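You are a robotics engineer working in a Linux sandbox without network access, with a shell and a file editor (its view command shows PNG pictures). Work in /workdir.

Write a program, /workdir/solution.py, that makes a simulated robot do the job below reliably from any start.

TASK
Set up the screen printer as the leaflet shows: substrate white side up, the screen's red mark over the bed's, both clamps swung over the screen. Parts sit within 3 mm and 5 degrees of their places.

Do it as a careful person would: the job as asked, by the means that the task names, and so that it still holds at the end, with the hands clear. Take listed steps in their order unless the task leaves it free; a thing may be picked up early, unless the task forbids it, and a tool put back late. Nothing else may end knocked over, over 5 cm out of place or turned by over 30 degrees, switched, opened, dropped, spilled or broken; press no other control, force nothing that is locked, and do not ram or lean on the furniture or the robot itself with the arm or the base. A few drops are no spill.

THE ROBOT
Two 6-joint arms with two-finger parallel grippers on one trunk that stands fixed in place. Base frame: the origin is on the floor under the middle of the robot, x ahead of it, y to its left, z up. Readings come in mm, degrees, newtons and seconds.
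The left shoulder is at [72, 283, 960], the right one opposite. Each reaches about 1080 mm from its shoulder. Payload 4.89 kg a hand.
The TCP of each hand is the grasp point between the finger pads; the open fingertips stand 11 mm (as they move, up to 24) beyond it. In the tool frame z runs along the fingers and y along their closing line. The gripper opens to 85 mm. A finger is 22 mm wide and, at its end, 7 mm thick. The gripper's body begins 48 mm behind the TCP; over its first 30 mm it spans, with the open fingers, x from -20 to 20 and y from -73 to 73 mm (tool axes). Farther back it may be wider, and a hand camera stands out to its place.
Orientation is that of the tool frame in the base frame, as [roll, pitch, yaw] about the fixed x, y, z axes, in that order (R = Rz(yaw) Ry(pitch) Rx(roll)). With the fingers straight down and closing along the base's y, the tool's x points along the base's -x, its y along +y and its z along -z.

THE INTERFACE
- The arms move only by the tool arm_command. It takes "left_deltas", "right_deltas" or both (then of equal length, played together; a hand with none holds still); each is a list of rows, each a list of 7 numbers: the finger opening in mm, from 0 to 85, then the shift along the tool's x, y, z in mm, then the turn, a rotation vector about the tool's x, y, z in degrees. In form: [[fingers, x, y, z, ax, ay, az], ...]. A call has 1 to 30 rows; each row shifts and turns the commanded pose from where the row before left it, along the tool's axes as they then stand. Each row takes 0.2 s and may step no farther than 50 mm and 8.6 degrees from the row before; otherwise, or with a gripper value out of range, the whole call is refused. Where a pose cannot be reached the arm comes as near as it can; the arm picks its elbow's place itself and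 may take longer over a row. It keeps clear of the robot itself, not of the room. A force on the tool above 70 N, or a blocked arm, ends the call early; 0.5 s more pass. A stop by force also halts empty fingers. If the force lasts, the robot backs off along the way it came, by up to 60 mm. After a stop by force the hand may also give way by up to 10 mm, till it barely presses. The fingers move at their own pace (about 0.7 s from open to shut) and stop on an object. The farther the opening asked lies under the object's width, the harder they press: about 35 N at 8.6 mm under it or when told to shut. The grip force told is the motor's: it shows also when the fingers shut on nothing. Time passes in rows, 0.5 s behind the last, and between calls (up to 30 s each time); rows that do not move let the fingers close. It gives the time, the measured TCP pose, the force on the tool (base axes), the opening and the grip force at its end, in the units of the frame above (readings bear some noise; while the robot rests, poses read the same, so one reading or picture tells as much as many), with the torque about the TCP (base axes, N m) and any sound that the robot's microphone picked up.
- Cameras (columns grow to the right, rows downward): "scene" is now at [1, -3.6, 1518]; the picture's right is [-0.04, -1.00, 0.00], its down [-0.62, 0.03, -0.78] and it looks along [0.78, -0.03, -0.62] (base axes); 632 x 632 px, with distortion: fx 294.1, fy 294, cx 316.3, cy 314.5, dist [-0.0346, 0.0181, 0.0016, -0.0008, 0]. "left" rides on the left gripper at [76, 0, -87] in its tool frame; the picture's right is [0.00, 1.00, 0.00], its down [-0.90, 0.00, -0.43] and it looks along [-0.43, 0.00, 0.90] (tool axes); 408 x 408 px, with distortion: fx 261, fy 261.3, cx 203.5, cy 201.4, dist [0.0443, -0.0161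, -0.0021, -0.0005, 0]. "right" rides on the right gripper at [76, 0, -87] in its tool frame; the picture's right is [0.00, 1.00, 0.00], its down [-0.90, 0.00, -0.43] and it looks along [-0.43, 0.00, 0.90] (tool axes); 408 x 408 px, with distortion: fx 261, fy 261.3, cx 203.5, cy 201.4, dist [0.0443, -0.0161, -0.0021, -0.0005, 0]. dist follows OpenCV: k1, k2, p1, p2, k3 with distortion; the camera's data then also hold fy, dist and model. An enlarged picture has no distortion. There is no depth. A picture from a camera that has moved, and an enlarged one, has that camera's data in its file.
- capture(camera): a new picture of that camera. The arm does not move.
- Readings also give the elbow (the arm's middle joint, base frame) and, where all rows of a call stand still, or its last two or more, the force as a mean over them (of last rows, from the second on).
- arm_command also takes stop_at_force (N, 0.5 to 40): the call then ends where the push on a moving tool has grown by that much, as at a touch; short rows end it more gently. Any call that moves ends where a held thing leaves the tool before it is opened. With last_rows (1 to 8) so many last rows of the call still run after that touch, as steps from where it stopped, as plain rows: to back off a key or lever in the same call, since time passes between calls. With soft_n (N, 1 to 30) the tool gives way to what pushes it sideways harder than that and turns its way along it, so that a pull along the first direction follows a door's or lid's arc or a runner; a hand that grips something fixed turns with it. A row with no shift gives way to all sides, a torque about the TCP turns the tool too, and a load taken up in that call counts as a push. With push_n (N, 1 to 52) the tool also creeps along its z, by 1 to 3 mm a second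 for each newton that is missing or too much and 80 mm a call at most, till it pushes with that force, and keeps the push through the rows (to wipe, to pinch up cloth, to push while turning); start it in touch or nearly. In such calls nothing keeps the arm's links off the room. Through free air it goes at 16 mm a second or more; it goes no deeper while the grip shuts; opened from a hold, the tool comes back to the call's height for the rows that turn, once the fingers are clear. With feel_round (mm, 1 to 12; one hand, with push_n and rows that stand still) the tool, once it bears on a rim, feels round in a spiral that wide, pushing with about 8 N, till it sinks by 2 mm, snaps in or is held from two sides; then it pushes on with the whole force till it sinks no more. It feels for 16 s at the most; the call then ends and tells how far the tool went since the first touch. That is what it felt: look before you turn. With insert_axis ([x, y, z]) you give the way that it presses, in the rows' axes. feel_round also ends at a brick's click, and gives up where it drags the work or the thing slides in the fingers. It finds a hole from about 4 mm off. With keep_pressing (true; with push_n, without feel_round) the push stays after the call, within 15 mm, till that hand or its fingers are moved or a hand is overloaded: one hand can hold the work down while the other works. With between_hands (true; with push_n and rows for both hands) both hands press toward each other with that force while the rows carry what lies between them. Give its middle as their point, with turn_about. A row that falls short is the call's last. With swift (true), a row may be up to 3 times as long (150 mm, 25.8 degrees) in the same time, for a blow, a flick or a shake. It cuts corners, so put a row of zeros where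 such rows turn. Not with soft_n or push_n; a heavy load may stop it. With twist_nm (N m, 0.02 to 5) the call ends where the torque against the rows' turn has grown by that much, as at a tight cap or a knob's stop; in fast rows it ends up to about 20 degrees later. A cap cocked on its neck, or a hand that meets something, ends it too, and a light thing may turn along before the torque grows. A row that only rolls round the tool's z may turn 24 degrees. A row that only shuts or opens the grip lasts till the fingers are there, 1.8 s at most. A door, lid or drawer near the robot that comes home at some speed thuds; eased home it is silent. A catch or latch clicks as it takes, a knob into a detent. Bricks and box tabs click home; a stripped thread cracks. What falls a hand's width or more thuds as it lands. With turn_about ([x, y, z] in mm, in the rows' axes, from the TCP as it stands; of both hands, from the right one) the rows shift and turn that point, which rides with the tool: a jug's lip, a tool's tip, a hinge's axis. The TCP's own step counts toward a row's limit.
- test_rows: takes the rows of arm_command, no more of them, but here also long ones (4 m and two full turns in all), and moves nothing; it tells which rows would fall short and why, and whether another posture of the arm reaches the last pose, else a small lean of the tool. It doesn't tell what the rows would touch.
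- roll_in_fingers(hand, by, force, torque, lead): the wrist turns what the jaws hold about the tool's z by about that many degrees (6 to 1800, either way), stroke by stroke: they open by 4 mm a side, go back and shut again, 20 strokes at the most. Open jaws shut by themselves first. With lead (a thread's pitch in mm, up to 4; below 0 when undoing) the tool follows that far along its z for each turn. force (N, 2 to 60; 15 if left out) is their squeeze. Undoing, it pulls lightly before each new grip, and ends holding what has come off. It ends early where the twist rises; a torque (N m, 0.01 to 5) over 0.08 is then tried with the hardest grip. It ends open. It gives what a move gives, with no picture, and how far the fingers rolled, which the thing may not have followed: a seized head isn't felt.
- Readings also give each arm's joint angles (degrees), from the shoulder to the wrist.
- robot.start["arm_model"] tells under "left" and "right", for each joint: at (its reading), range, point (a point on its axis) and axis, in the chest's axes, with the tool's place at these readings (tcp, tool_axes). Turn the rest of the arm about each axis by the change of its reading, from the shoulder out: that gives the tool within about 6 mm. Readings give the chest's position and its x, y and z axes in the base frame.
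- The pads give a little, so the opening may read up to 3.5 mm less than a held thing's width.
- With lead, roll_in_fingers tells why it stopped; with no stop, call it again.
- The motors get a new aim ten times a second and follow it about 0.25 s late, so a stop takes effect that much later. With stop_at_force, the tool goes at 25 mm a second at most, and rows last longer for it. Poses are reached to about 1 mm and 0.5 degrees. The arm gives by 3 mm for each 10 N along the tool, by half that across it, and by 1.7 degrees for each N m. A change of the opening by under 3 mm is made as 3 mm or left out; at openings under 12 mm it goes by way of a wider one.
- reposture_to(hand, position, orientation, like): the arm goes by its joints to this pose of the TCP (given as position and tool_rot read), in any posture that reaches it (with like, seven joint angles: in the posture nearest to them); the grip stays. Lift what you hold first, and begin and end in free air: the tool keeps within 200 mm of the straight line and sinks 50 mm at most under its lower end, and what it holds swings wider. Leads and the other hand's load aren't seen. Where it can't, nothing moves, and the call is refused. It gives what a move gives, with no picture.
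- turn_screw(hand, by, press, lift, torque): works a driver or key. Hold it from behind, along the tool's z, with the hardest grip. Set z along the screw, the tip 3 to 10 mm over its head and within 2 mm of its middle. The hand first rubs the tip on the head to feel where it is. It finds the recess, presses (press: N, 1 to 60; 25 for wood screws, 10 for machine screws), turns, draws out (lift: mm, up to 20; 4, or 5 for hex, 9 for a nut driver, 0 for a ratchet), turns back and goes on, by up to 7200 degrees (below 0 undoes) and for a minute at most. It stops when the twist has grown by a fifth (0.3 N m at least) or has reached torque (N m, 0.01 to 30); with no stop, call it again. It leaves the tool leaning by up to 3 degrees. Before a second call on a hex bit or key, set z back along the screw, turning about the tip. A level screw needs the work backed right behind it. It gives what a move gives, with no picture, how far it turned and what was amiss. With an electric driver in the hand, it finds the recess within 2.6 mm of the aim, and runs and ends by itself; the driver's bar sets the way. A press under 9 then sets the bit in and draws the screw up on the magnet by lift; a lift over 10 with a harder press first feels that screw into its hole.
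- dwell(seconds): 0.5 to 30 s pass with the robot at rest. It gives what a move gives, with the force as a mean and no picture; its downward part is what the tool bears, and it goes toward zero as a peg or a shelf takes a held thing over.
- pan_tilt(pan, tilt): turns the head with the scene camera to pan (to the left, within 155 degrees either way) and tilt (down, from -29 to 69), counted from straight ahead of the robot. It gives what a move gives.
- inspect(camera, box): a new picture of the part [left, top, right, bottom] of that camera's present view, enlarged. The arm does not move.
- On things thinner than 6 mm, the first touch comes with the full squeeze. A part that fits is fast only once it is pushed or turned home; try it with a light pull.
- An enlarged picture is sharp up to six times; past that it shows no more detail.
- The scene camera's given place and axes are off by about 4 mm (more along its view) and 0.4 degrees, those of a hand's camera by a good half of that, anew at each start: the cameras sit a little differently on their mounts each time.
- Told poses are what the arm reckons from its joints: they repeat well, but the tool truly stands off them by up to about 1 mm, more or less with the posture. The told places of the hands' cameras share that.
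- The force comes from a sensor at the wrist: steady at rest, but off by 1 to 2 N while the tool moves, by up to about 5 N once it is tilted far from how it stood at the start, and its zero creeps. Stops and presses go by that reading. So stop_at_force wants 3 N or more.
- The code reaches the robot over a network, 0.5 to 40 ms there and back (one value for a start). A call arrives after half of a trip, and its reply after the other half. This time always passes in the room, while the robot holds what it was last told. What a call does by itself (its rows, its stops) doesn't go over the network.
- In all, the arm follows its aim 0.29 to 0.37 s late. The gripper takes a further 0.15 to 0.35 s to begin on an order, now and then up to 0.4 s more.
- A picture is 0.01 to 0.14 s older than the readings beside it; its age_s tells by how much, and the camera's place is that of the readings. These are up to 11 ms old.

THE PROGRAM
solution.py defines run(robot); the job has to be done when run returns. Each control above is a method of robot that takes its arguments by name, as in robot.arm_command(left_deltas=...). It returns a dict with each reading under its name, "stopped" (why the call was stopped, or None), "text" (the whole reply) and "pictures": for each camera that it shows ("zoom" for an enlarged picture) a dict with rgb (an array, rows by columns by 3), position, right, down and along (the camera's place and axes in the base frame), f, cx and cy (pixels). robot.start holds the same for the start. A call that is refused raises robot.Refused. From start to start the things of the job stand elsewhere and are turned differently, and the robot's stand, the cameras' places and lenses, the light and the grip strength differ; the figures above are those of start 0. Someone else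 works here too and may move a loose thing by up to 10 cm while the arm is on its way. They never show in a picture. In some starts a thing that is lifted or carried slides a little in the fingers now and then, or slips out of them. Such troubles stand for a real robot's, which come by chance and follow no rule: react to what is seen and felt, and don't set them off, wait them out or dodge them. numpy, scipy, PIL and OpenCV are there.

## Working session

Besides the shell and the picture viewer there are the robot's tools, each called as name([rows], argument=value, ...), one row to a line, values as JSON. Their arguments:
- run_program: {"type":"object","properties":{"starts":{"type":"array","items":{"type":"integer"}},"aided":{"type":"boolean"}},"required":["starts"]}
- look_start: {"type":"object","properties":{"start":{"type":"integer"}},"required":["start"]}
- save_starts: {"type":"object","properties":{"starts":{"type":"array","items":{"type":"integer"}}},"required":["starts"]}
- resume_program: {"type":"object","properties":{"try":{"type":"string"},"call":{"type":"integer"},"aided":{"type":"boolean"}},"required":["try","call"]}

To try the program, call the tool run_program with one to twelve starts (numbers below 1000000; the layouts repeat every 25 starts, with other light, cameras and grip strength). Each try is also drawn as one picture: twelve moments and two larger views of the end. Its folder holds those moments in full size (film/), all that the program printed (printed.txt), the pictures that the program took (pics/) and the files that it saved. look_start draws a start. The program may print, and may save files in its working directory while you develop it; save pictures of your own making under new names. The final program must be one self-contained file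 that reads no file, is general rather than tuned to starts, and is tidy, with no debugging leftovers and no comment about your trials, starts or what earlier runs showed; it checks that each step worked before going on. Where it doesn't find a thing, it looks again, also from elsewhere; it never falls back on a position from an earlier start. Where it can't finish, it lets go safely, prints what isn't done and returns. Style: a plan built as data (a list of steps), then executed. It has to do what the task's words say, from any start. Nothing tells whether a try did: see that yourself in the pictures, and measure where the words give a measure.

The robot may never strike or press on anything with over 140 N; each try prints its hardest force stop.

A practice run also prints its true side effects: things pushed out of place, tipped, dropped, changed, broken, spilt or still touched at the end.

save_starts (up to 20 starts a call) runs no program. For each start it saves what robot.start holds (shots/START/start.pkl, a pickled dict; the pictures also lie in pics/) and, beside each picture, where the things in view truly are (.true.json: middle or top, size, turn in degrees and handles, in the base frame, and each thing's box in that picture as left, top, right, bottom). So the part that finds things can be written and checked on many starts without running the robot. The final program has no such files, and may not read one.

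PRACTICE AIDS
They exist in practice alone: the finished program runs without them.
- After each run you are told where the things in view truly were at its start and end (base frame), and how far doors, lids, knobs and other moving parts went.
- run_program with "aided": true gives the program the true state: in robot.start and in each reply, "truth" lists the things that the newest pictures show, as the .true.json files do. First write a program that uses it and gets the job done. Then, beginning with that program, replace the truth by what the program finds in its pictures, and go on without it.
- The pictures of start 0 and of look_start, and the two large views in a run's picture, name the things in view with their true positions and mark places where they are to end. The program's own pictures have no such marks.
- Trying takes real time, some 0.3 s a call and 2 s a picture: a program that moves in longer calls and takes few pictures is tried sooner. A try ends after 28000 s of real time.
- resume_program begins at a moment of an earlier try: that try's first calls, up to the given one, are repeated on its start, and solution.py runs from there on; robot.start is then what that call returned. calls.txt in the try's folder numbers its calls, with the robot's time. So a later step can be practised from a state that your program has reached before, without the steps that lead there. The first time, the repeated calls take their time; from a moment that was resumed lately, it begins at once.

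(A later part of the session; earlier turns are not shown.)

```bash
cd /workdir && cat dev/src/40_arm.py dev/src/50_bench.py
```

```text
# ---------------------------------------------------------------- the arms

# A hand's frame lies at the TCP, with z up along the gripper and x away from its camera.
TOOL_AXES = np.diag([-1.0, 1.0, -1.0, 1.0])
HAND_SOLIDS = [block(44, 150, 46, 100), post(42, 95, 242), post(62, 180, 300),
               block(42, 42, 78, 120, (-84, 0)), block(30, 44, 90, 142, (48, 0))]
UPPER_ARM, FOREARM, WRIST_LINK, WRIST_OFFSET, WRIST_TO_TCP = 425, 392, 100, 134, 242
WIDE_OPEN, ROWS_PER_CALL = 85.0, 30
MOTOR_STEP = np.array([1, 1, 1, 0.5, 0.5, 0.5])


class Trouble(Exception):
    """Something did not go as planned."""


def hand_pose(position, angles):
    pose = frame(position)
    pose[:3, :3] = Rotation.from_euler('xyz', angles, degrees=True).as_matrix()
    return pose @ TOOL_AXES


def tip_length(opening):
    return np.interp(opening, (16, 28, 42, 55, 70, 85), (24.4, 23.8, 22.2, 20, 16.4, 11))


def fingers(opening):
    tip = -tip_length(opening)
    return [block(length, width, tip + bottom, tip + top, (0, side * (opening / 2 + middle)))
            for length, width, bottom, top, middle in
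            ((22, 7, 0, 10, 3.5), (22, 13, 10, 38, 6.5), (40, 32, 38, 62, 14))
            for side in (-1, 1)]


@lru_cache(maxsize=None)
def tip_skin(opening):
    return skin(fingers(opening)[:2])


@lru_cache(maxsize=None)
def gripper_skin(opening):
    return skin(fingers(opening) + HAND_SOLIDS)


class Arm:
    """One arm with its gripper and camera. All poses are those of the hand's frame."""

    def __init__(self, robot, side):
        self.robot, self.side, self.sign = robot, side, 1 if side == 'left' else -1
        self.reading = robot.start
        self.base = self.reading['chest position'] + np.dot(
            self.reading['arm_model'][side]['point'][0], self.reading['chest axes'])
        self.rest = frame(self.base + (340, 100 * self.sign, 120))
        self.lens = robot.start['pictures'][side]
        self.mount = inverse(self.pose) @ camera_pose(self.lens)
        self.opening = WIDE_OPEN    # as last asked for
        self.bed = None             # the bed, as this arm's own readings place it

    def read(self, name):
        return self.reading[f'{self.side}_{name}']

    @property
    def pose(self):
        return hand_pose(self.read('position'), self.read('tool_rot'))

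    @property
    def parked(self):
        return apart(self.pose, self.rest) < 20

    def holds(self, width):
        return self.opening < width and -4.5 < self.read('opening') - width < 2.5

    def posture(self, poses):
        """Elbow's bend (0: out of reach), wrist's roll, arm's bearing, forearm over the TCP."""
        x, y, z, tcp = np.moveaxis(poses[..., :3, :], -1, 0)
        wrist = tcp + WRIST_TO_TCP * z - self.base
        ahead, aside = wrist[..., 0], wrist[..., 1]
        bearing = np.arctan2(aside, ahead) + self.sign * np.arcsin(
            np.minimum(1.0, WRIST_OFFSET / np.hypot(ahead, aside)))
        out = np.stack([np.cos(bearing), np.sin(bearing), 0 * bearing], -1)
        link = unit(z[..., 2:] * out - dot(z, out)[..., None] * UP)
        joint = wrist - WRIST_LINK * link
        span = dot(joint, out) ** 2 + joint[..., 2] ** 2
        cosine = (span - UPPER_ARM ** 2 - FOREARM ** 2) / (2 * UPPER_ARM * FOREARM)
        bend, roll = np.arccos(np.clip(cosine, -1, 1)), np.arctan2(-dot(link, y), dot(link, x))
        return *np.degrees([bend, roll, bearing]), (joint + self.base - tcp)[..., 2]

    def strain(self, poses):
        """How awkward poses are for the arm; infinite if they cannot well be reached."""
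        bend, roll, _, height = self.posture(poses)
        able = (22 < bend) & (bend < 150) & (abs(roll) < 167) & (height > 105)
        return np.where(able, np.maximum(0, 45 - bend) * 0.4 + abs(roll) * 0.01, np.inf)

    def path(self, start, goal, step=30.0, turn=7.0):
        """Poses on the straight way to goal, rolling the way that the wrist allows."""
        ends = []
        for pose in (start, goal):
            _, roll, bearing, _ = self.posture(pose)
            yaw = roll + bearing + wrap(heading(pose) - roll - bearing)
            ends.append(np.r_[pose[:3, 3], change_of(frame(yaw=-yaw) @ pose)[3:], yaw])
        change = ends[1] - ends[0]
        count = max(np.linalg.norm(change[:3]) / step,
                    (np.linalg.norm(change[3:6]) + abs(change[6])) / turn)
        return [frame(x[:3], x[6]) @ nudge((0, 0, 0, *x[3:6]))
                for x in np.linspace(*ends, int(count) + 2)[1:]]

    def play(self, rows, **options):
        """Plays rows of shift and turn; tells whether they ended at an awaited touch."""
        rows = [[float(value) for value in (self.opening, *row)] for row in rows]
        for first in range(0, len(rows), ROWS_PER_CALL):
            self.reading = self.robot.arm_command(
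                **{f'{self.side}_deltas': rows[first:first + ROWS_PER_CALL]}, **options)
            stopped = self.reading['stopped']
            if stopped and ('as was asked' in stopped or 'feel_round' in options):
                return True
            if stopped:
                raise Trouble(stopped)
        return False

    def follow(self, poses, **options):
        tools = [pose @ TOOL_AXES for pose in (self.pose, *poses, poses[-1])]
        return self.play([change_of(inverse(a) @ b) for a, b in zip(tools, tools[1:])], **options)

    def move(self, goal, step=30.0, **options):
        """Goes to the pose nearest to goal that lies whole motor steps from the present one."""
        here, tool = np.r_[self.read('position'), self.read('tool_rot')], goal @ TOOL_AXES
        angles = Rotation.from_matrix(tool[:3, :3]).as_euler('xyz', degrees=True)
        change = np.r_[tool[:3, 3] - here[:3], wrap(angles - here[3:])]
        there = here + np.round(change / MOTOR_STEP) * MOTOR_STEP
        return self.follow(self.path(self.pose, hand_pose(there[:3], there[3:]), step), **options)

    def feel(self, goal, force=5.0, step=1.5):
        """Moves slowly to goal; tells whether it touched something first."""
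        return self.move(goal, step, stop_at_force=force)

    def ease(self, goal):
        """Moves to goal through what should be free air."""
        if self.feel(goal, 8.0, 5.0):
            raise Trouble('the hand met something on its way')

    def settle(self, goal):
        """Comes down onto goal in short steps, each taking up what the last one missed."""
        for height in (4, 2, 0):
            if self.feel(raised(goal, height), 8.0, 3.0):
                return

    def feel_round(self, width):
        """Lets the held thing search for its hole, pressing straight down."""
        down = -(self.pose @ TOOL_AXES)[2, :3]
        self.play([np.zeros(6)] * 2, push_n=8.0, feel_round=width, insert_axis=down.tolist())

    def set_fingers(self, opening):
        self.opening = float(np.clip(opening, 0, WIDE_OPEN))
        self.play([np.zeros(6)] * 2)

    def look(self, point, radius):
        """An enlarged picture from the hand's camera of what lies round a point."""
        view = zoom(self.robot, self.side, self.lens, self.pose @ self.mount, point, radius)
        view.gripper = [(self.pose, fingers(round(self.read('opening'))))]
        return view


# --------------------------------------------------------------- the bench

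WORK_HEIGHT = 750               # where the search for the bed begins
HEAD_TURNS = ((0, 42), (18, 42), (-18, 42), (0, 33), (0, 52))
HANDY = np.array([650, 0])      # where both arms work with ease
HOVER = 105                     # a hand first looks from this far above where it grips
SURE = 0.6                      # from this quality on, a fit counts as a sighting
CELL = 2.0                      # of the map of the table top
PARTS = {NEST: 1, SUBSTRATE: 1, SPACER: 4, SCREEN: 1, SQUEEGEE: 1, POT: 1}


@dataclass(eq=False)
class Thing:
    model: Model
    pose: np.ndarray
    tumbled: bool = False       # whether it may lie otherwise than upright on the table

    @property
    def middle(self):
        return apply(self.pose, self.model.middle)


def bodies(things):
    return [(thing.pose, thing.model.solids) for thing in things]


def clearance(points, things, enough=12.0, headroom=0.0):
    """The gap between points and things, but for what lies `headroom` below all points."""
    gap, floor = enough, points[:, 2].min() - headroom
    for thing in things:
        local = apply(inverse(thing.pose), points)
        near = (np.linalg.norm(local[:, :2], axis=1) < thing.model.radius + enough) & (
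            local[:, 2] < thing.model.height + enough)
        if near.any():
            solids = [s for s in thing.model.solids
                      if thing.tumbled or thing.pose[2, 3] + s[2] + s[5] > floor]
            gap = min(gap, distance(points[near], [(thing.pose, solids)]).min())
    return gap


class Bench:
    """What is known of the table top, and how the arms get about over it."""

    def __init__(self, robot):
        self.robot = robot
        self.arms = [Arm(robot, side) for side in ('left', 'right')]
        self.lens = self.head = None        # the head's camera and its pose
        self.bed = self.table = None
        self.fixed, self.clamps, self.placed, self.loose = [], {}, {}, []
        self.cells = self.map = None        # points of the table top, and their log colours
        self.last_map = {}                  # for each model, the last map that showed all of it
        self.tried = []                     # the grips tried so far: arm and hand

    def others(self, thing=None):
        things = chain(self.fixed, self.clamps.values(), self.placed.values(), self.loose)
        return [other for other in things if other is not thing]

    # Getting about

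    def passable(self, arm, stations, load=(), gap=4.0):
        points = np.vstack([gripper_skin(round(arm.opening)), *load])
        way = [pose for a, b in zip(stations, stations[1:]) for pose in arm.path(a, b, 15, 6)]
        return all(arm.posture(pose)[0] > 15 for pose in way) and all(
            clearance(apply(pose, points), self.others(), gap + 1, gap) > gap for pose in way)

    def travel(self, arm, goal, load=()):
        """Moves by the first clear way; `load` holds the skin of a carried thing."""
        for other in self.arms:
            if other is not arm:
                self.park(other)
        start = arm.pose
        for rise in (0, 40):
            top = max(start[2, 3], goal[2, 3]) + rise
            first, last = (frame((*-80 * unit(pose[:2, 3] - arm.base[:2]), top - pose[2, 3])) @ pose
                           for pose in (start, goal))
            for vias in ([], [first], [last], [first, last]):
                stations = [start, *vias, goal]
                if self.passable(arm, stations, load):
                    arm.follow([pose for a, b in zip(stations, stations[1:])
                                for pose in arm.path(a, b, 25 if load else 40)])
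                    return
        raise Trouble('there is no clear way for the arm')

    def park(self, arm):
        if not arm.parked:
            clear = frame((*-60 * unit(arm.pose[:2, 3] - arm.base[:2]), 60)) @ arm.pose
            arm.follow(arm.path(arm.pose, clear, 40) + arm.path(clear, arm.rest, 45))

    def arm_for(self, point):
        return min(self.arms, key=lambda arm: np.linalg.norm(arm.base - point))

    def viewpoints(self, arm, point, height):
        """Takes the hand to one pose after another from which it points at a spot."""
        bearing = np.degrees(np.arctan2(*(point - arm.base)[1::-1]))
        for roll in (0, 90, -90, 45, -45, 135, -135):
            for lean in range(0, 50, 5):
                stand = frame(point, bearing, lean) @ frame((0, 0, height), roll)
                if arm.strain(stand) < 6 and clearance(
                        apply(stand, gripper_skin(WIDE_OPEN)), self.others()) > 8:
                    arm.opening = WIDE_OPEN
                    self.travel(arm, stand)
                    yield stand
                    break

    # Finding the printer

    def head_view(self, point, radius):
        for arm in self.arms:
            self.park(arm)
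        return zoom(self.robot, 'scene', self.lens, self.head, point, radius)

    def find_printer(self):
        """Finds the bed and the leaflet, and sets all three cameras true against the bed."""
        view, seen = self.find_bed()
        self.stand_printer(view, seen)
        for arm in self.arms:
            self.calibrate(arm)
        left, right = (arm.bed for arm in self.arms)
        bed = left @ nudge(change_of(inverse(left) @ right) / 2)
        matcher, change = Matcher(view, BED, BED.edges, seen), np.zeros(6)
        matcher.match(seen, 1.5)
        for noise in (5, 2, 0.5, 0.5):
            change = solve(lambda x: matcher.misses(bed, view.pose @ nudge(x)), change,
                           (3, 3, 0, 0.5, 0.5, 0.5), noise)
        self.head = view.pose = view.pose @ nudge(change)
        self.stand_printer(view, bed)

    def find_bed(self):
        for pan, tilt in HEAD_TURNS:
            self.robot.pan_tilt(pan=pan, tilt=tilt)
            self.lens = self.robot.capture(camera='scene')['pictures']['scene']
            self.head = camera_pose(self.lens)
            along, eye = self.head[:3, 2], self.head[:3, 3]
            middle = eye + along * (WORK_HEIGHT - eye[2]) / along[2]
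            view = self.head_view(middle, 440)
            for rise in (0, 25, -25):
                for pose, quality in detect(view, BED, middle + rise * UP, (200, 250), 2,
                                            yaws=np.arange(-32, 33, 4.0), loose=10):
                    if quality > 0.42:
                        return view, refit(view, BED, frame(pose[:3, 3], heading(pose)))[0]
        raise Trouble('the printer bed was not found')

    def stand_printer(self, view, bed):
        """Notes the bed and all that goes with it: table, clamps and leaflet."""
        self.bed, self.table = bed, frame(bed[:3, 3] - BED_THICKNESS * UP, heading(bed))
        self.clamps = {side: Thing(CLAMP, bed @ frame((*at, 0))) for side, at in PIVOTS.items()}
        self.cells = apply(self.table, np.mgrid[-330:330:CELL, -420:420:CELL, :1].T[0])
        sightings = detect(view, LEAFLET, apply(self.table, (250, 0, 0)), (125, 250), 3,
                           yaws=np.arange(-30, 31, 1.0))
        self.fixed = [Thing(BED, bed), Thing(TABLE, self.table)] + [
            Thing(LEAFLET, pose @ frame((-7, 0, 0))) for pose, q in sightings[:1] if q > 0.4]

    def calibrate(self, arm):
        """Finds the hand camera's true seat and the bed together, from three sides and a touch."""
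        matchers, middle, clamps = [], self.bed[:3, 3], bodies(self.clamps.values())
        for _ in self.viewpoints(arm, middle, 125):
            view = arm.look(middle, 140)
            pose, quality = best_of(
                fit(view, BED, BED.marks, rough, (4, 4, 4, 1, 1, 1), (3, 2, 1, 0.6), clamps)
                for rise in range(-24, 25, 8)
                for rough, _ in detect(view, BED, middle + rise * UP, (35, 35), 1, clamps,
                                       [heading(self.bed)], loose=4))
            if quality > SURE:
                matchers.append(Matcher(view, BED, BED.marks, pose, clamps))
                matchers[-1].match(pose, 0.6)
            if len(matchers) == 3:
                break
        else:
            raise Trouble(f'the {arm.side} hand camera did not find the bed')

        def adjust(bed, height_spread):
            def misses(x):
                return np.concatenate([m.misses(bed @ nudge(x[6:]), m.view.pose @ nudge(x[:6]))
                                       for m in matchers])
            x, spread = np.zeros(12), (3, 3, 3, .5, .5, .5, 20, 20, height_spread, .1, .1, 3)
            for noise in (3, 1, 0.3, 0.15, 0.15):
                x = solve(misses, x, spread, noise)
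            return nudge(x[:6]), bed @ nudge(x[6:])

        _, bed = adjust(self.bed, 20)
        correction, arm.bed = adjust(raised(bed, self.touch(arm, apply(bed, (-52, 0, 0)))), 0.15)
        arm.mount = arm.mount @ correction

    def touch(self, arm, spot):
        """Touches a level spot with shut fingers; gives how much higher it is than thought."""
        for stand in self.viewpoints(arm, spot, HOVER):
            tips = apply(stand, tip_skin(0))
            lowest = tips[tips[:, 2] < tips[:, 2].min() + 0.1].mean(0)
            down = frame(spot - lowest) @ stand
            arm.opening = 0.0
            arm.move(raised(down, 30), 15.0)
            arm.ease(raised(down, 10))
            felt = arm.feel(raised(down, -8), 4.0)
            error = apply(arm.pose, tip_skin(0))[:, 2].min() - spot[2]
            arm.move(raised(down, HOVER))
            if felt:
                return error
        raise Trouble('the bed was not felt where it was seen')

    # Finding the parts

    def missing(self, model):
        return PARTS[model] - sum(thing.model is model for thing in self.others())

    def admit(self, model, pose, tumbled=False):
        """Takes a sighting for a loose part, if it lies where one could."""
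        x, y, _ = apply(inverse(self.bed), pose[:3, 3])
        core = apply(pose, model.middle + 0.7 * (model.skin - model.middle))
        if self.missing(model) and abs(x) < 330 and abs(y) < 420 and clearance(
                core, self.others()) > -tumbled:
            self.loose.append(Thing(model, pose, tumbled))

    def survey(self):
        """Finds the parts that stand on the table, with the head's camera."""
        middles = [apply(self.table, (10, y, 0)) for y in (165, -165)]
        views = [self.head_view(middle, 240) for middle in middles]
        self.loose = [thing for thing in self.loose if not thing.tumbled and any(
            refit(view, thing.model, thing.pose, bodies(self.others(thing)))[1] > SURE
            for view in views)]
        found = [(quality, model, pose) for model in PARTS if self.missing(model)
                 for view, middle in zip(views, middles)
                 for pose, quality in detect(view, model, middle, (280, 210), 4 * PARTS[model] + 4)]
        for quality, model, pose in sorted(found, key=lambda sighting: -sighting[0]):
            if quality > SURE:
                self.admit(model, pose)
        whole = self.head_view(self.table[:3, 3], 480)
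        self.map = np.log(whole.sample(whole.project(self.cells)) + 12)
        self.last_map.update({model: self.map for model in PARTS if not self.missing(model)})

    def bare(self):
        """Which cells of the map show nothing but table."""
        colours = cv2.medianBlur(self.map, 5)
        near = np.linalg.norm(self.cells - self.table[:3, 3], axis=2) < 220
        change = colours - np.median(colours[near], axis=0)
        shade = change.mean(2)
        return (abs(shade) < 0.5) & (abs(change - shade[..., None]).max(2) < 0.09)

    def free_places(self, thing):
        """Poses on the bare table where a thing can be set down."""
        room = CELL * cv2.distanceTransform(np.pad(np.uint8(self.bare()), 1), cv2.DIST_L2, 3)
        room, spots = room[1:-1:15, 1:-1:15].ravel(), self.cells[::15, ::15].reshape(-1, 3)
        radius = thing.model.radius
        merit = room.clip(max=radius + 35) - 0.08 * np.linalg.norm(spots[:, :2] - HANDY, axis=1)
        best = [spots[i] for i in np.argsort(-merit) if room[i] > 0.6 * radius + 14][:20]
        places = (frame(spot, yaw) for spot in best for yaw in range(0, 360, 30))
        return [place for place in places if clearance(
            apply(raised(place, 1), thing.model.skin), self.others(thing)) > 10]

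    def changes(self, model):
        """Where something has turned up since all parts of a kind were last seen."""
        change = cv2.GaussianBlur(self.map - self.last_map.get(model, self.map), (0, 0), 1.0)
        changed = np.uint8(abs(change - np.median(change, axis=(0, 1))).max(2) > 0.2)
        changed = cv2.morphologyEx(changed, cv2.MORPH_CLOSE, np.ones((5, 5), np.uint8))
        count, labels = cv2.connectedComponents(changed)
        bare = self.bare()
        blobs = [self.cells[(labels == label) & ~bare] for label in range(1, count)]
        blobs = [blob for blob in blobs if len(blob) * CELL ** 2 > model.radius ** 2]
        return [blob.mean(0) for blob in sorted(blobs, key=len, reverse=True)]

    def search(self, model):
        """Looks for missing parts with a hand's camera: where the table changed, then all over."""
        eye = self.head[:3, 3]
        for foot in self.changes(model):
            spot = foot + (eye - foot) * 20 / (eye - foot)[2]
            arm = self.arm_for(spot)
            views = [arm.look(spot, 1.3 * model.radius + 35)
                     for _ in islice(self.viewpoints(arm, spot, 120), 2)]
            if len(views) == 2:
                pose, quality = find_tumbled(views, model, foot, eye, (0, BED_THICKNESS))
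                if quality > TUMBLED_SURE:
                    self.admit(model, pose, tumbled=True)
            if not self.missing(model):
                return
        for y, x in product((250, 85, -85, -250), (-130, 130)):
            spot = apply(self.table, (x, y, 0))
            arm = self.arm_for(spot)
            for _ in islice(self.viewpoints(arm, spot, 200), 1):
                for pose, quality in detect(arm.look(spot, 200), model, spot, (140, 130), 6):
                    if quality > SURE:
                        self.admit(model, pose)
            if not self.missing(model):
                return
```

```bash
cd /workdir && cat dev/src/60_planner.py dev/src/70_handling.py dev/src/80_job.py
```

```text
# ------------------------------------------------------- choosing the grip

LEANS = (0, 8, -8, 15, -15, 22, -22, 29, -29, 36, -36)
RIGHTING_LEANS = (36, 28, -54, -62)     # a quarter turn leads from one pair to the other
AWKWARD = 20                            # from this cost on, a way by the table is weighed
TIP_GAP = 2.5                           # the least room under the fingertips


@dataclass
class Grip:
    cost: float
    width: float
    opening: float              # of the fingers, before and after
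    grasp: np.ndarray           # the hand, in the thing's frame
    rest: np.ndarray            # the thing, in the frame of the place where it is set down


@dataclass
class Carry:
    """One arm takes a thing by a grip and brings it to a goal."""
    cost: float
    arm: Arm
    thing: Thing
    grip: Grip
    goal: np.ndarray
    held: np.ndarray = None     # the thing, in the hand's frame


@lru_cache(maxsize=None)
def pinch(width, low, top, lean):
    """A leaning hand with its fingertips at `low` and what bears of its pads over the origin."""
    pad = apply(frame(lean=lean), [(x, 0, z - tip_length(width))
                                   for x in range(-11, 12, 2) for z in range(38)])
    lift = low - pad[:, 2].min()
    return frame((-pad[pad[:, 2] + lift <= top, 0].mean(), 0, lift), lean=lean)


def level_grips(hold, axes, rest):
    """Grips that leave a thing lying as it does; `axes` has its y along the closing line."""
    for lean, shift, room in product(LEANS, (0, 0.5, -0.5, 1, -1), (14, 7)):
        grasp = axes @ frame((shift * hold.play, 0, 0)) @ pinch(hold.width, hold.low, hold.top, lean)
        cost = hold.cost + 0.25 * abs(lean) + 8 * abs(shift) + (14 - room)
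        yield Grip(cost, hold.width, min(hold.width + room, WIDE_OPEN), grasp, rest)


def righting_grips(model, hold, axes, tip):
    """Grips that turn a tipped thing a quarter toward upright, or else only move it."""
    lying = resting(model, axes, tip)
    length, _, height = np.ptp(apply(lying, model.skin), axis=0)
    low = max(TIP_GAP, height - 28)
    for lean, room in product(RIGHTING_LEANS, (14, 7)):
        after = wrap(tip - np.copysign(90, lean))
        if abs(after) < abs(tip):
            rest = resting(model, axes, after)
            hand = rest @ inverse(lying) @ pinch(hold.width, low, height, lean)
            hand = raised(hand, max(0, TIP_GAP - apply(hand, tip_skin(hold.width))[:, 2].min()))
            yield Grip(hold.cost + 14 - room, hold.width, min(hold.width + room, WIDE_OPEN),
                       inverse(rest) @ hand, rest)
    if length < WIDE_OPEN - 4:
        yield from level_grips(Hold(length, low, height, ACROSS, cost=60),
                               inverse(lying) @ frame(yaw=90), lying)


def grips(thing):
    model = thing.model
    for hold in model.holds:
        for yaw in hold.yaws:
            axes = frame((*hold.at, 0), yaw)
            x, y, z = (thing.pose @ axes)[2, :3]
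            tip = 90 * round(np.degrees(np.arctan2(x, z)) / 90)
            if tip == 0 and abs(y) < 0.6:
                yield from level_grips(hold, axes, frame())
            elif abs(y) < (0.6 if model.symmetry else 0.1):
                yield from righting_grips(model, hold, axes, tip)


def cramp(hand, grip, things):
    """How cramped it is to grip or let go at a pose; infinite if too much so."""
    points = np.vstack([gripper_skin(grip.opening), tip_skin(grip.width)])
    gap = clearance(apply(hand, points), things)
    return 0.12 * (12 - gap) ** 2 if gap > 1.5 else np.inf


def effort(arm, hands):
    return np.maximum(arm.strain(hands), arm.strain(raised(hands, HOVER)))


def plan_carry(bench, thing, places, allowed=lambda arm, grip: True):
    """The easiest way for one arm to bring a thing to one of the places, or None."""
    things, known, best, least = bench.others(thing), {}, None, np.inf

    def cramped(hand, grip):
        key = (*hand.round(2).flat, grip.opening)
        if key not in known:
            known[key] = cramp(hand, grip, things)
        return known[key]

    for grip, arm in product(sorted(grips(thing), key=lambda grip: grip.cost), bench.arms):
        if grip.cost >= least or not places:
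            break
        start, goals = thing.pose @ grip.grasp, np.array(places) @ grip.rest
        repeats = sum(other is arm and apart(hand, start) < 12 and twist(hand, start) < 35
                      for other, hand in bench.tried)
        ends = effort(arm, goals @ grip.grasp)
        cost = grip.cost + effort(arm, start) + 15 * repeats
        if cost + ends.min() < least and allowed(arm, grip):
            cost += cramped(start, grip)
            for k in np.argsort(ends):
                if cost + ends[k] >= least:
                    break
                total = cost + ends[k] + cramped(goals[k] @ grip.grasp, grip)
                if total < least:
                    best, least = Carry(total, arm, thing, grip, goals[k]), total
    return best


def cheapest(carries):
    return min(filter(None, carries), key=lambda carry: carry.cost, default=None)


def plan_move(bench, parts, places):
    """The next carry for one of the parts, and whether it leads to a place or just to the table."""
    tumbled = [part for part in parts if part.tumbled]
    direct = None if tumbled else cheapest(plan_carry(bench, part, places) for part in parts)
    if direct and direct.cost < AWKWARD:
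        return direct, True
    detour = cheapest(plan_carry(bench, part, bench.free_places(part)) for part in tumbled or parts)
    if direct and detour:
        onward = plan_carry(bench, Thing(detour.thing.model, detour.goal), places)
        if onward and detour.cost + onward.cost + AWKWARD / 2 < direct.cost:
            return detour, False
    if not (direct or detour):
        raise Trouble(f'the {parts[0].model.name} cannot be gripped where it lies')
    return direct or detour, direct is not None


# ---------------------------------------------------------- handling things

SQUEEZE = 9.0                   # the fingers are told to shut this much under a thing's width
LIKELY = 0.42                   # the least quality of a close look at a thing that is expected
TUMBLED_SURE = 0.45
CARRY_HEIGHT = 55               # over the table: clear of any loose part


def sight(bench, arm, thing):
    """Looks at a thing with the hand's camera; if it is about there, sets its pose by that."""
    model, others = thing.model, bodies(bench.others(thing))
    view = arm.look(thing.middle, model.radius + 22)
    if thing.tumbled:
        pose, quality = climb([view], model, np.array([thing.pose] * 20), (1, 1, 0, 0, 0, 0), 1.0)
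        quality *= LIKELY / 0.3
    else:
        yaws = heading(thing.pose) + np.arange(-model.symmetry / 2, model.symmetry / 2 + 1, 3)
        spread = (2, 2, 0.5, 0.3, 0.3, 2 if model.symmetry else 0)
        rough, first = best_of([refit(view, model, thing.pose, others)]
                               + detect(view, model, thing.pose[:3, 3], (14, 14), 3, others, yaws))
        pose, second = fit(view, model, model.marks, rough, spread, (1.5, 0.8, 0.5), others)
        quality = np.sqrt(first * second)
    if quality > LIKELY:
        thing.pose = pose
    return quality > LIKELY


def take_hold(bench, carry):
    """Comes down on a thing, looking twice on the way, and shuts the fingers on it."""
    arm, thing, grip = carry.arm, carry.thing, carry.grip

    def aim():
        if not sight(bench, arm, thing):
            raise Trouble(f'the {thing.model.name} is not where it was')
        hand = thing.pose @ grip.grasp
        if arm.strain(hand) + cramp(hand, grip, bench.others(thing)) == np.inf:
            raise Trouble(f'the fingers have no room at the {thing.model.name}')
        return hand

    hand = thing.pose @ grip.grasp
    bench.tried.append((arm, hand))
    above = 12 + (apply(thing.pose, thing.model.skin)[:, 2].max()
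                  - apply(hand, tip_skin(grip.width))[:, 2].min())
    arm.opening = grip.opening
    bench.travel(arm, raised(hand, HOVER))
    arm.ease(drawn_back(aim(), above))
    hand = aim()
    arm.ease(drawn_back(hand, above - 6))
    if arm.feel(drawn_back(hand, 2), 5.0, 3.0) or arm.feel(hand):
        raise Trouble(f'the fingers met something at the {thing.model.name}')
    arm.set_fingers(grip.width - SQUEEZE)
    carry.held = inverse(arm.pose) @ thing.pose
    if not arm.holds(grip.width):
        raise Trouble(f'the fingers did not close on the {thing.model.name}')


def measure_grip(carry):
    """Looks how the thing lies in the hand now; it may have slid or swung between the pads."""
    arm, model = carry.arm, carry.thing.model
    before = arm.pose @ carry.held
    view = arm.look(apply(before, model.middle), model.radius + 16)
    pads = arm.pose @ frame((0, 0, 5 - tip_length(carry.grip.width)))

    def fitted(slide, spread):
        start = pads @ nudge(slide) @ inverse(pads) @ before
        return fit(view, model, model.marks, start, spread, (2, 1, 0.6, 0.5), axes=pads)

    pose, quality = fitted(np.zeros(6), (1.5, 1, 0.7, 1, 1, 1))
    if quality < 0.9:
        slid, better = best_of(fitted((x, 0, z, 0, swing, 0), (2, 1, 2, 1, 4, 1))
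                               for x in (0, 3, -3, 6, -6) for z in (0, -3, -6, -9)
                               for swing in (0, 8, -8, 16, -16))
        if better > quality + 0.15:
            pose, quality = slid, better
    if quality < LIKELY:
        raise Trouble(f'the {model.name} is not seen in the fingers')
    carry.held = inverse(arm.pose) @ pose


def bring(bench, carry, height):
    """Carries the held thing, no higher than it needs to be, to `height` above its goal."""
    arm, thing = carry.arm, carry.thing
    load, hand = [apply(carry.held, thing.model.skin)], carry.goal @ inverse(carry.held)
    level = max(bench.table[2, 3] + CARRY_HEIGHT, carry.goal[2, 3] + height)
    for level in level + np.arange(0, 70, 10):
        first, last = (raised(pose, max(15, level - apply(pose, load[0])[:, 2].min()))
                       for pose in (arm.pose, hand))
        if bench.passable(arm, [first, last], load, gap=11.0):
            break
    arm.move(first, 12.0)
    bench.travel(arm, last, load)
    if last[2, 3] - hand[2, 3] > height + 1:
        arm.ease(raised(hand, height))


def set_down(bench, carry):
    """Stands the held thing on the table, by feel."""
    bring(bench, carry, 15)
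    carry.arm.feel(raised(carry.goal @ inverse(carry.held), -5), 4.0)


def seat(bench, carry, depth):
    """Lowers the held thing by feel into a place `depth` deep."""
    arm, name = carry.arm, carry.thing.model.name
    bring(bench, carry, depth + 16)
    slack = max(1.8, depth - 20)
    for attempt in range(4):
        measure_grip(carry)
        hand = carry.goal @ inverse(carry.held)
        if arm.strain(hand) + cramp(hand, carry.grip, bench.others()) == np.inf:
            raise Trouble(f'the {name} has shifted too far in the fingers')
        arm.settle(raised(hand, depth + 2))
        arm.feel(raised(hand, -2))
        if arm.pose[2, 3] - hand[2, 3] > slack:
            arm.feel_round(2.5 + attempt)
        if arm.pose[2, 3] - hand[2, 3] <= slack:
            return
        arm.move(raised(hand, depth + 12), 5.0)
    raise Trouble(f'the {name} does not go in')


def let_go(arm, opening):
    arm.set_fingers(opening)
    arm.move(drawn_back(arm.pose, 25), 6.0)
    arm.move(raised(arm.pose, HOVER - 25))


def transfer(bench, carry, depth=None):
    """Moves a loose part into a place `depth` deep, or onto the table; else it puts it back."""
    arm, thing = carry.arm, carry.thing
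    take_hold(bench, carry)
    bench.loose.remove(thing)
    try:
        if depth is None:
            set_down(bench, carry)
        else:
            measure_grip(carry)
            seat(bench, carry, depth)
    except Trouble:
        if arm.holds(carry.grip.width):
            carry.goal = thing.pose
            set_down(bench, carry)
            let_go(arm, carry.grip.opening)
        raise
    let_go(arm, carry.grip.opening)


def withdraw(bench):
    """Parks both arms; whatever one still holds is first lowered onto what is below."""
    for arm in bench.arms:
        if not arm.parked:
            if arm.read('opening') > arm.opening + 3:
                arm.feel(raised(arm.pose, WORK_HEIGHT - 20 - arm.pose[2, 3]), 4.0, 3.0)
            arm.set_fingers(arm.read('opening') + 8)
            arm.move(raised(arm.pose, max(0, WORK_HEIGHT + 140 - arm.pose[2, 3])), 12.0)
            bench.park(arm)


# ----------------------------------------------------------------- the job
# A step's `attempt` makes one move toward its end, and tells whether that is reached.

def sits_at(bench, model, place, ignore=None):
    """Whether a hand's camera shows a thing at a place on the bed, from one side or another."""
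    spot = apply(bench.bed @ place, model.middle)
    here = [arm for arm in bench.arms if not arm.parked]
    arm = here[0] if here else bench.arm_for(spot)
    goal = arm.bed @ place
    for _ in chain(here, islice(bench.viewpoints(arm, spot, 120), 2)):
        thing = ignore or Thing(model, goal)
        thing.pose = goal
        if sight(bench, arm, thing) and apart(thing.pose, goal) < 2 and twist(thing.pose, goal) < 3:
            return True
    return False


@dataclass
class Find:
    """Finds the printer."""
    what: str

    def attempt(self, bench):
        bench.find_printer()
        return True


@dataclass(eq=False)
class Put:
    """Puts a part in its place on the bed, lowering it `depth` into or onto what holds it."""
    what: str
    model: Model
    place: np.ndarray
    depth: float

    def attempt(self, bench):
        bench.placed.pop(self, None)
        bench.survey()
        if bench.missing(self.model):
            if self.confirm(bench):
                return True
            bench.search(self.model)
        parts = [thing for thing in bench.loose if thing.model is self.model]
        if not parts:
            raise Trouble(f'no {self.model.name} is to be seen')
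        turns = np.arange(0, 360, self.model.symmetry or 15)
        places = [bench.bed @ self.place @ frame(yaw=yaw) for yaw in turns]
        carry, direct = plan_move(bench, parts, places)
        if not direct:
            transfer(bench, carry)
            return False
        carry.goal = carry.arm.bed @ inverse(bench.bed) @ carry.goal
        transfer(bench, carry, self.depth)
        if not self.confirm(bench):
            raise Trouble(f'the {self.model.name} does not sit right')
        return True

    def confirm(self, bench):
        if sits_at(bench, self.model, self.place):
            bench.placed[self] = Thing(self.model, bench.bed @ self.place)
        return self in bench.placed


@dataclass
class Swing:
    """Turns a clamp about its pivot to an angle."""
    what: str
    side: str
    angle: float

    def attempt(self, bench):
        clamp, pivot = bench.clamps[self.side], frame((*PIVOTS[self.side], 0))

        def arc(bed):
            """The moves about the pivot that take the clamp from where it is to its angle."""
            turn = wrap(heading(bed) + self.angle - heading(clamp.pose))
            return np.array([bed @ pivot @ frame(yaw=yaw) @ inverse(bed @ pivot)
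                             for yaw in np.linspace(0, turn, 2 + int(abs(turn) / 3.5))])

        def follows(arm, grip):
            hands = way @ clamp.pose @ grip.grasp
            rolls = arm.posture(hands)[1]
            return arm.strain(hands).max() < np.inf and abs(np.diff(rolls)).max() < 20

        way = arc(bench.bed)
        carry = plan_carry(bench, clamp, [way[-1] @ clamp.pose], follows)
        if carry is None:
            raise Trouble('the clamp is out of reach')
        arm = carry.arm
        take_hold(bench, carry)
        arm.follow(list(arc(arm.bed)[1:] @ arm.pose))
        let_go(arm, carry.grip.opening)
        if not sits_at(bench, CLAMP, pivot @ frame(yaw=self.angle), clamp):
            raise Trouble('the clamp is not all the way over')
        return True


PLAN = [
    Find('printer found'),
    Put("nest in the bed's frame", NEST, frame(yaw=90), depth=3),
    Put('substrate in the nest', SUBSTRATE, frame((0, 0, 10)), depth=3),
    *(Put(f'spacer on pin {number}', SPACER, frame((*pin, 0)), depth=35)
      for number, pin in enumerate(PINS, 1)),
    Put('screen on the pins', SCREEN, frame((0, 0, 22)), depth=13),
    Swing('left clamp over the screen', 'left', 90),
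    Swing('right clamp over the screen', 'right', -90),
    Put('squeegee in its slot', SQUEEGEE, frame((*SLOT, 0), 90), depth=6),
    Put('paste pot in its ring', POT, frame((*RING, 0)), depth=6),
]
ATTEMPTS = 8


def carry_out(step, bench):
    """Tries a step until it is done, withdrawing the arms after any trouble."""
    for _ in range(ATTEMPTS):
        try:
            if step.attempt(bench):
                return True
        except (Trouble, bench.robot.Refused) as trouble:
            print(f'{step.what}: {trouble}')
            withdraw(bench)
    return False


def run(robot):
    bench, left = Bench(robot), list(PLAN)
    try:
        while left and carry_out(left[0], bench):
            print('done:', left.pop(0).what)
        withdraw(bench)
    except (Trouble, robot.Refused) as trouble:
        print('the arms could not be withdrawn:', trouble)
    for step in left:
        print('NOT done:', step.what)
```

```bash
cd /workdir && cat dev/h.py dev/drop.py dev/stat.py dev/build.sh dev/show.py dev/plan0.py
```

```text
# ---- dev harness (never part of the final program)
import pickle, time, traceback, sys as _sys
np.set_printoptions(precision=2, suppress=True, linewidth=220)
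_LOG = []; _OUT = open('trace.txt', 'w'); _T0 = time.process_time(); _CLOCK = [0]; _TRUTH = {}
def _tr(*a):
    _OUT.write(f'[{_CLOCK[0]:.0f}s {time.process_time()-_T0:.0f}c] ' + ' '.join(str(x) for x in a) + '\n'); _OUT.flush()
_print = print
def print(*a):
    _tr('PRINT', *a)
    if not str(a[0]).startswith('done'): _print(*a)
def _p(P): return np.r_[P[:3, 3], change_of(frame(yaw=-heading(P)) @ P)[3:5], heading(P)]
class _Robot:
    def __init__(s, r): s._r = r; s.start = r.start; s.Refused = r.Refused; s.n = 0
    def __getattr__(s, name):
        def call(**kw):
            r = getattr(s._r, name)(**kw); s.n += 1
            if 'clock' in r: _CLOCK[0] = r['clock']
            if r.get('truth'): _TRUTH['now'] = r['truth']
            if name == 'inspect':
                _LOG.append(dict(n=s.n, cam=kw['camera'], pic={k: (cv2.imencode('.jpg', v[..., ::-1], [1, 96])[1] if k == 'rgb' else v) for k, v in r['pictures']['zoom'].items()}, truth=r.get('truth'), fits=[], by=_sys._getframe(2).f_code.co_name + '<' + _sys._getframe(3).f_code.co_name))
                _tr('  pic', len(_LOG) - 1, 'call', s.n, kw['camera'], _LOG[-1]['by'])
            elif name == 'arm_command':
                h = 'left' if 'left_deltas' in kw else 'right'
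                _tr('   cmd', s.n, h[0], len(kw[h + '_deltas']), {k: v for k, v in kw.items() if 'deltas' not in k} or '', r[h + '_position'], r[h + '_tool_rot'], 'F', r[h + '_wrist_force'], 'op', r[h + '_opening'], r[h + '_gripper_force'], (r['stopped'] or '').split('; the commanded')[0].replace('the force on the tool changed by as much as was asked', 'TOUCH'), [l for l in r['text'].split('\n') if not l.startswith(('left', 'right', 'chest', 'head', 'clock', 'stopped'))] or '')
            return r
        return call
_fit = fit
def fit(view, model, edges, pose, spread, reaches, bodies=(), axes=None):
    P, q = _fit(view, model, edges, pose, spread, reaches, bodies, axes)
    if _LOG and hasattr(view, 'k'):
        _LOG[view.k]['fits'].append((model.name, edges is model.marks, pose, P, q)); _LOG[view.k]['pose'] = view.pose; _LOG[view.k]['gripper'] = view.gripper
        if _sys._getframe(1).f_code.co_name not in ('refit', 'calibrate', '<listcomp>', '<genexpr>', 'fitted'): _tr('    fit', model.name, 'q %.2f' % q, _p(P), 'moved', change_of(inverse(pose) @ P))
    return P, q
_zoom = zoom
def zoom(*a):
    v = _zoom(*a); v.k = len(_LOG) - 1; _LOG[-1]['pose'] = v.pose; return v
def _wrap(owner, name, after):
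    f = getattr(owner, name) if owner else globals()[name]
    def g(*a, **k):
        r = f(*a, **k); after(r, *a); return r
    setattr(owner, name, g) if owner else globals().__setitem__(name, g)
_wrap(Bench, 'calibrate', lambda r, b, arm: _tr('CAL', arm.side, change_of(arm.mount), 'bed', _p(arm.bed)))
_wrap(Bench, 'touch', lambda r, b, arm, spot: _tr('touch', r))
_wrap(Bench, 'survey', lambda r, b, *a: _tr('SURVEY', [(t.model.name[-6:], *[int(round(x)) for x in _p(t.pose)[[0, 1, 2, 5]]]) for t in b.loose]))
_wrap(Arm, 'settle', lambda r, arm, goal: _tr('  settled', np.r_[arm.pose[:3, 3] - goal[:3, 3], change_of(arm.pose @ inverse(goal))[3:]]))
_wrap(None, 'seat', lambda r, b, c, d: _tr('SEATED', c.thing.model.name))
_take = take_hold
def take_hold(bench, c):
    _tr('TAKE', c.thing.model.name, c.arm.side, 'w', c.grip.width, c.grip.opening, 'cost %.1f' % c.cost, 'TUMBLED' * c.thing.tumbled, 'from', _p(c.thing.pose @ c.grip.grasp), 'to', _p(c.goal @ c.grip.grasp)); return _take(bench, c)
_wrap(None, 'measure_grip', lambda r, c: _tr('  held', change_of(c.held @ c.grip.grasp)))
_wrap(Bench, 'changes', lambda r, b, m: (_tr('CHANGES', m.name, np.array(r)), _LOG[-1].update(map=b.map.astype('f2'), last=b.last_map.get(m, b.map).astype('f2'), table=b.table)))
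def _tum(r, views, m, foot, eye, *a):
    _tr('TUMBLED', m.name, 'q %.2f' % r[1], apply(r[0], m.middle), 'up', r[0][2, :3], 'pics', [v.k for v in views]); _LOG[-1]['tum'] = (m.name, [v.k for v in views], foot, eye, r, [(t.model.name, t.pose) for t in _B[0].others()])
_wrap(None, 'find_tumbled', _tum)
_B = []
_wrap(Bench, '__init__', lambda r, b, *a: _B.append(b))
_wrap(None, 'sight', lambda r, b, arm, t: _tr('  sight', t.model.name, r))
_run = run
def run(robot):
    try: _run(_Robot(robot))
    except Exception: _print(traceback.format_exc()[-900:]); _tr(traceback.format_exc())
    finally:
        _print(f'sim {_CLOCK[0]:.0f}s cpu {time.process_time()-_T0:.0f}s pics {len(_LOG)}'); pickle.dump(_LOG, open('log.pkl', 'wb'))
_SF = Model('shut fingers', [block(22, 11.5, -24, 12)], [outline(np.array([(-11, -5.75), (-11, 5.75)]), [(0, -1), (0, 1)], z, ANY, [(0, 0)]) for z in range(-22, 10, 2)])
def _fingers(r, b, arm):
    arm.set_fingers(0); v = arm.look(apply(arm.pose, (0, 0, -8)), 25); v.gripper = []
    P, q = _fit(v, _SF, _SF.edges, arm.pose, (0, 5, 0, 0, 0, 0), (3, 1.5, .7)); _tr('FINGERS', q, (inverse(arm.pose) @ P)[:3, 3])
_wrap(Bench, 'calibrate', _fingers)
# ---- practice only: lets parts fall on the way, to test the recovery
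_DP = 0.5; _DM = None
_DR = {'rows': None, 'done': set(), 'rng': None}
_seat0 = seat
def seat(bench, carry, depth):
    if _DR['rng'] is None: _DR['rng'] = np.random.default_rng(int(bench.robot.start['pictures']['scene']['rgb'].sum()))
    key = len(bench.placed)
    if key not in _DR['done']:
        _DR['done'].add(key)
        if _DR['rng'].random() < _DP and (_DM is None or carry.thing.model.name in _DM):
            _DR['rows'] = int(3 + _DR['rng'].random() * (4 + apart(carry.goal, carry.thing.pose) / 25))
    try: return _seat0(bench, carry, depth)
    finally: _DR['rows'] = None
_play0 = Arm.play
def _play(arm, rows, **o):
    n = _DR['rows']
    if n is None or o: return _play0(arm, rows, **o)
    if n >= len(rows): _DR['rows'] -= len(rows); return _play0(arm, rows, **o)
    _DR['rows'] = None; keep = arm.opening; k = max(0, n - 2)
    rr = [[keep if i < k else min(85.0, keep + 15), *map(float, r)] for i, r in enumerate(list(rows[:n + 1]))]
    arm.reading = arm.robot.arm_command(**{arm.side + '_deltas': rr[:30]})
    _play0(arm, [np.zeros(6)] * 2); _tr('DROPPED at', _p(arm.pose))
    raise Trouble('(test drop)')
Arm.play = _play
import sys,re,glob,numpy as np
np.set_printoptions(precision=1,suppress=True,linewidth=200)
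for f in sorted(glob.glob(f'runs/{sys.argv[1]}*/trace.txt')):
    out=[];cur=None
    for l in open(f):
        if ' TAKE ' in l:
            cur=dict(n=l.split('TAKE ')[1].split(' w ')[0],held=[],fr=0,q=[],cost=re.search(r'cost (\S+)',l).group(1)); out.append(cur)
        elif cur is None: continue
        elif ' held [' in l: cur['held'].append(np.array(l.split('[')[2].split(']')[0].split(),float))
        elif 'feel_round' in l: cur['fr']+=1
        elif '    fit ' in l: cur['q'].append(float(re.search(r' q (\S+)',l).group(1)))
    s=''
    for c in out:
        d=(c['held'][-1]-c['held'][0]) if len(c['held'])>1 else np.zeros(6)
        s+=f" {c['n'].split()[-2][:4]}"+('*'*c['fr'])+(f"(q{min(c['q']):.2f})" if c['q'] and min(c['q'])<.65 else '')+(str(d) if abs(d).max()>1 else '')
    print(f.split('/')[1],s)
#!/bin/bash
# build.sh [harness]: dev/sol.py is the clean program; solution.py is that, plus a harness if one is named
cd /workdir; cat dev/src/*.py > dev/sol.py; cp dev/sol.py solution.py
if [ -n "$1" ]; then printf '\n\n' >> solution.py; cat "$@" >> solution.py; fi
import sys, pickle; sys.path.insert(0,'dev')
from tv import *
import glob
MM={m.name:m for m in (BED,LEAFLET,CLAMP,*PARTS)}
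def load(run):
    return pickle.load(open(glob.glob(f'runs/{run}*/log.pkl')[0],'rb'))
def view(l):
    pic=dict(l['pic']); pic['rgb']=cv2.imdecode(pic['rgb'],1)[...,::-1]; v=View(pic,np.eye(4)); v.pose=l['pose']; v.gripper=l.get('gripper',[]); return v
def render(l,k,last=True):
    v=view(l); im=cv2.imdecode(l['pic']['rgb'],1); f=l['fits']
    if l['cam']=='scene': f=[x for x in f if x[4]>.5]
    elif f: f=[f[-1]] if last and f[-1][1] else [max(f,key=lambda x:x[4])]
    for n,mk,p0,p,q in f: draw(v,MM[n],p,(255,0,255) if q<.5 else (0,255,0),im,MM[n].marks if mk else None)
    cv2.putText(im,f"{k} {l['by'][:22]} {f[0][4] if f else 0:.2f}",(3,16),0,.55,(0,255,255),1)
    return im
if __name__=='__main__':
    log=load(sys.argv[1]); ks=eval(sys.argv[2]) if len(sys.argv)>2 else range(len(log))
    cols=int(sys.argv[3]) if len(sys.argv)>3 else 4
    mont([render(log[k],k) for k in ks if k<len(log)],'dev/m.png',cols,min(480,1900//cols))
import sys, glob, json, pickle, time; sys.path.insert(0,'dev')
from tv import *
def load(k):
    class R: start=pickle.load(open(f'shots/{k}/start.pkl','rb'))
    seen={}
    for f in glob.glob(f'shots/{k}/pics/*.true.json'):
        for t in json.load(open(f))['things']: seen[(t['name'],tuple(t['centre']))]=t
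    seen=list(seen.values()); b=Bench(R)
    piv=[t for t in seen if 'clamp' in t['name']][0]; B=np.array(piv['pivot'],float); B[1]+=-92 if 'left' in piv['name'] else 92; B[2]=756
    b.bed=frame(B); b.table=raised(b.bed,-16); b.clamps={s:Thing(CLAMP,b.bed@frame((*p,0))) for s,p in PIVOTS.items()}; b.fixed=[Thing(BED,b.bed),Thing(TABLE,b.table)]
    lf=[t for t in seen if 'printer leaflet' in t['name']]
    b.fixed.append(Thing(LEAFLET,frame((*lf[0]['centre'][:2],740),lf[0]['yaw']+90)@frame((-88,0,0)) if lf else frame(B+(200,0,-16))))
    b.loose=[Thing(M[t['name']],tp(t)) for t in seen if t['name'] in M]
    b.cells=apply(b.table,np.mgrid[-330:330:CELL,-420:420:CELL,:1].T[0]); L=b.cells-B
    b.bare=lambda:(L[...,0]>-205)&(L[...,0]<190)&(abs(L[...,1])<335)&(distance(b.cells+UP,bodies(b.others()))>0.9)
    return b
def d(c):
    if c is None: return 'NONE'
    H=c.goal@c.grip.grasp; S=c.thing.pose@c.grip.grasp; l=lambda H:np.degrees(np.arcsin(H[2,0]))
    return f"{c.arm.side[0]}{c.grip.width:.0f} l{l(S):.0f}"+(f">{l(H):.0f}" if abs(l(H)-l(S))>2 else '')+f" c{c.cost:.0f}"
if __name__=='__main__':
  for k in eval(sys.argv[1]):
    b=load(k); s=f'{k} {b.bed[:2,3]} '; t0=time.time()
    for st in PLAN[1:]:
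        if isinstance(st,Swing):
            c=b.clamps[st.side]; cs=plan_carry(b,c,[c.pose@frame(yaw=st.angle)]); c.pose=c.pose@frame(yaw=st.angle); s+=' | C '+d(cs); continue
        m=st.model; T=[t for t in b.loose if t.model is m]; places=[b.bed@st.place@frame(yaw=y) for y in np.arange(0,360,m.symmetry or 15)]
        if not T: s+=' | -'; b.fixed.append(Thing(m,b.bed@st.place)); continue
        c=cheapest(plan_carry(b,t,places) for t in T); s+=f' | {m.name.split()[-1][:3]} '
        if c is None:
            c=cheapest(plan_carry(b,t,b.free_places(t)) for t in T); s+='STAGE '+d(c)
            if c: s+=str(c.goal[:2,3]); c.thing.pose=c.goal; c=plan_carry(b,c.thing,places)
        t=c.thing if c else T[0]; b.loose.remove(t); s+=d(c); t.pose=b.bed@st.place; b.fixed.append(t)
    print(s,round(time.time()-t0))
```

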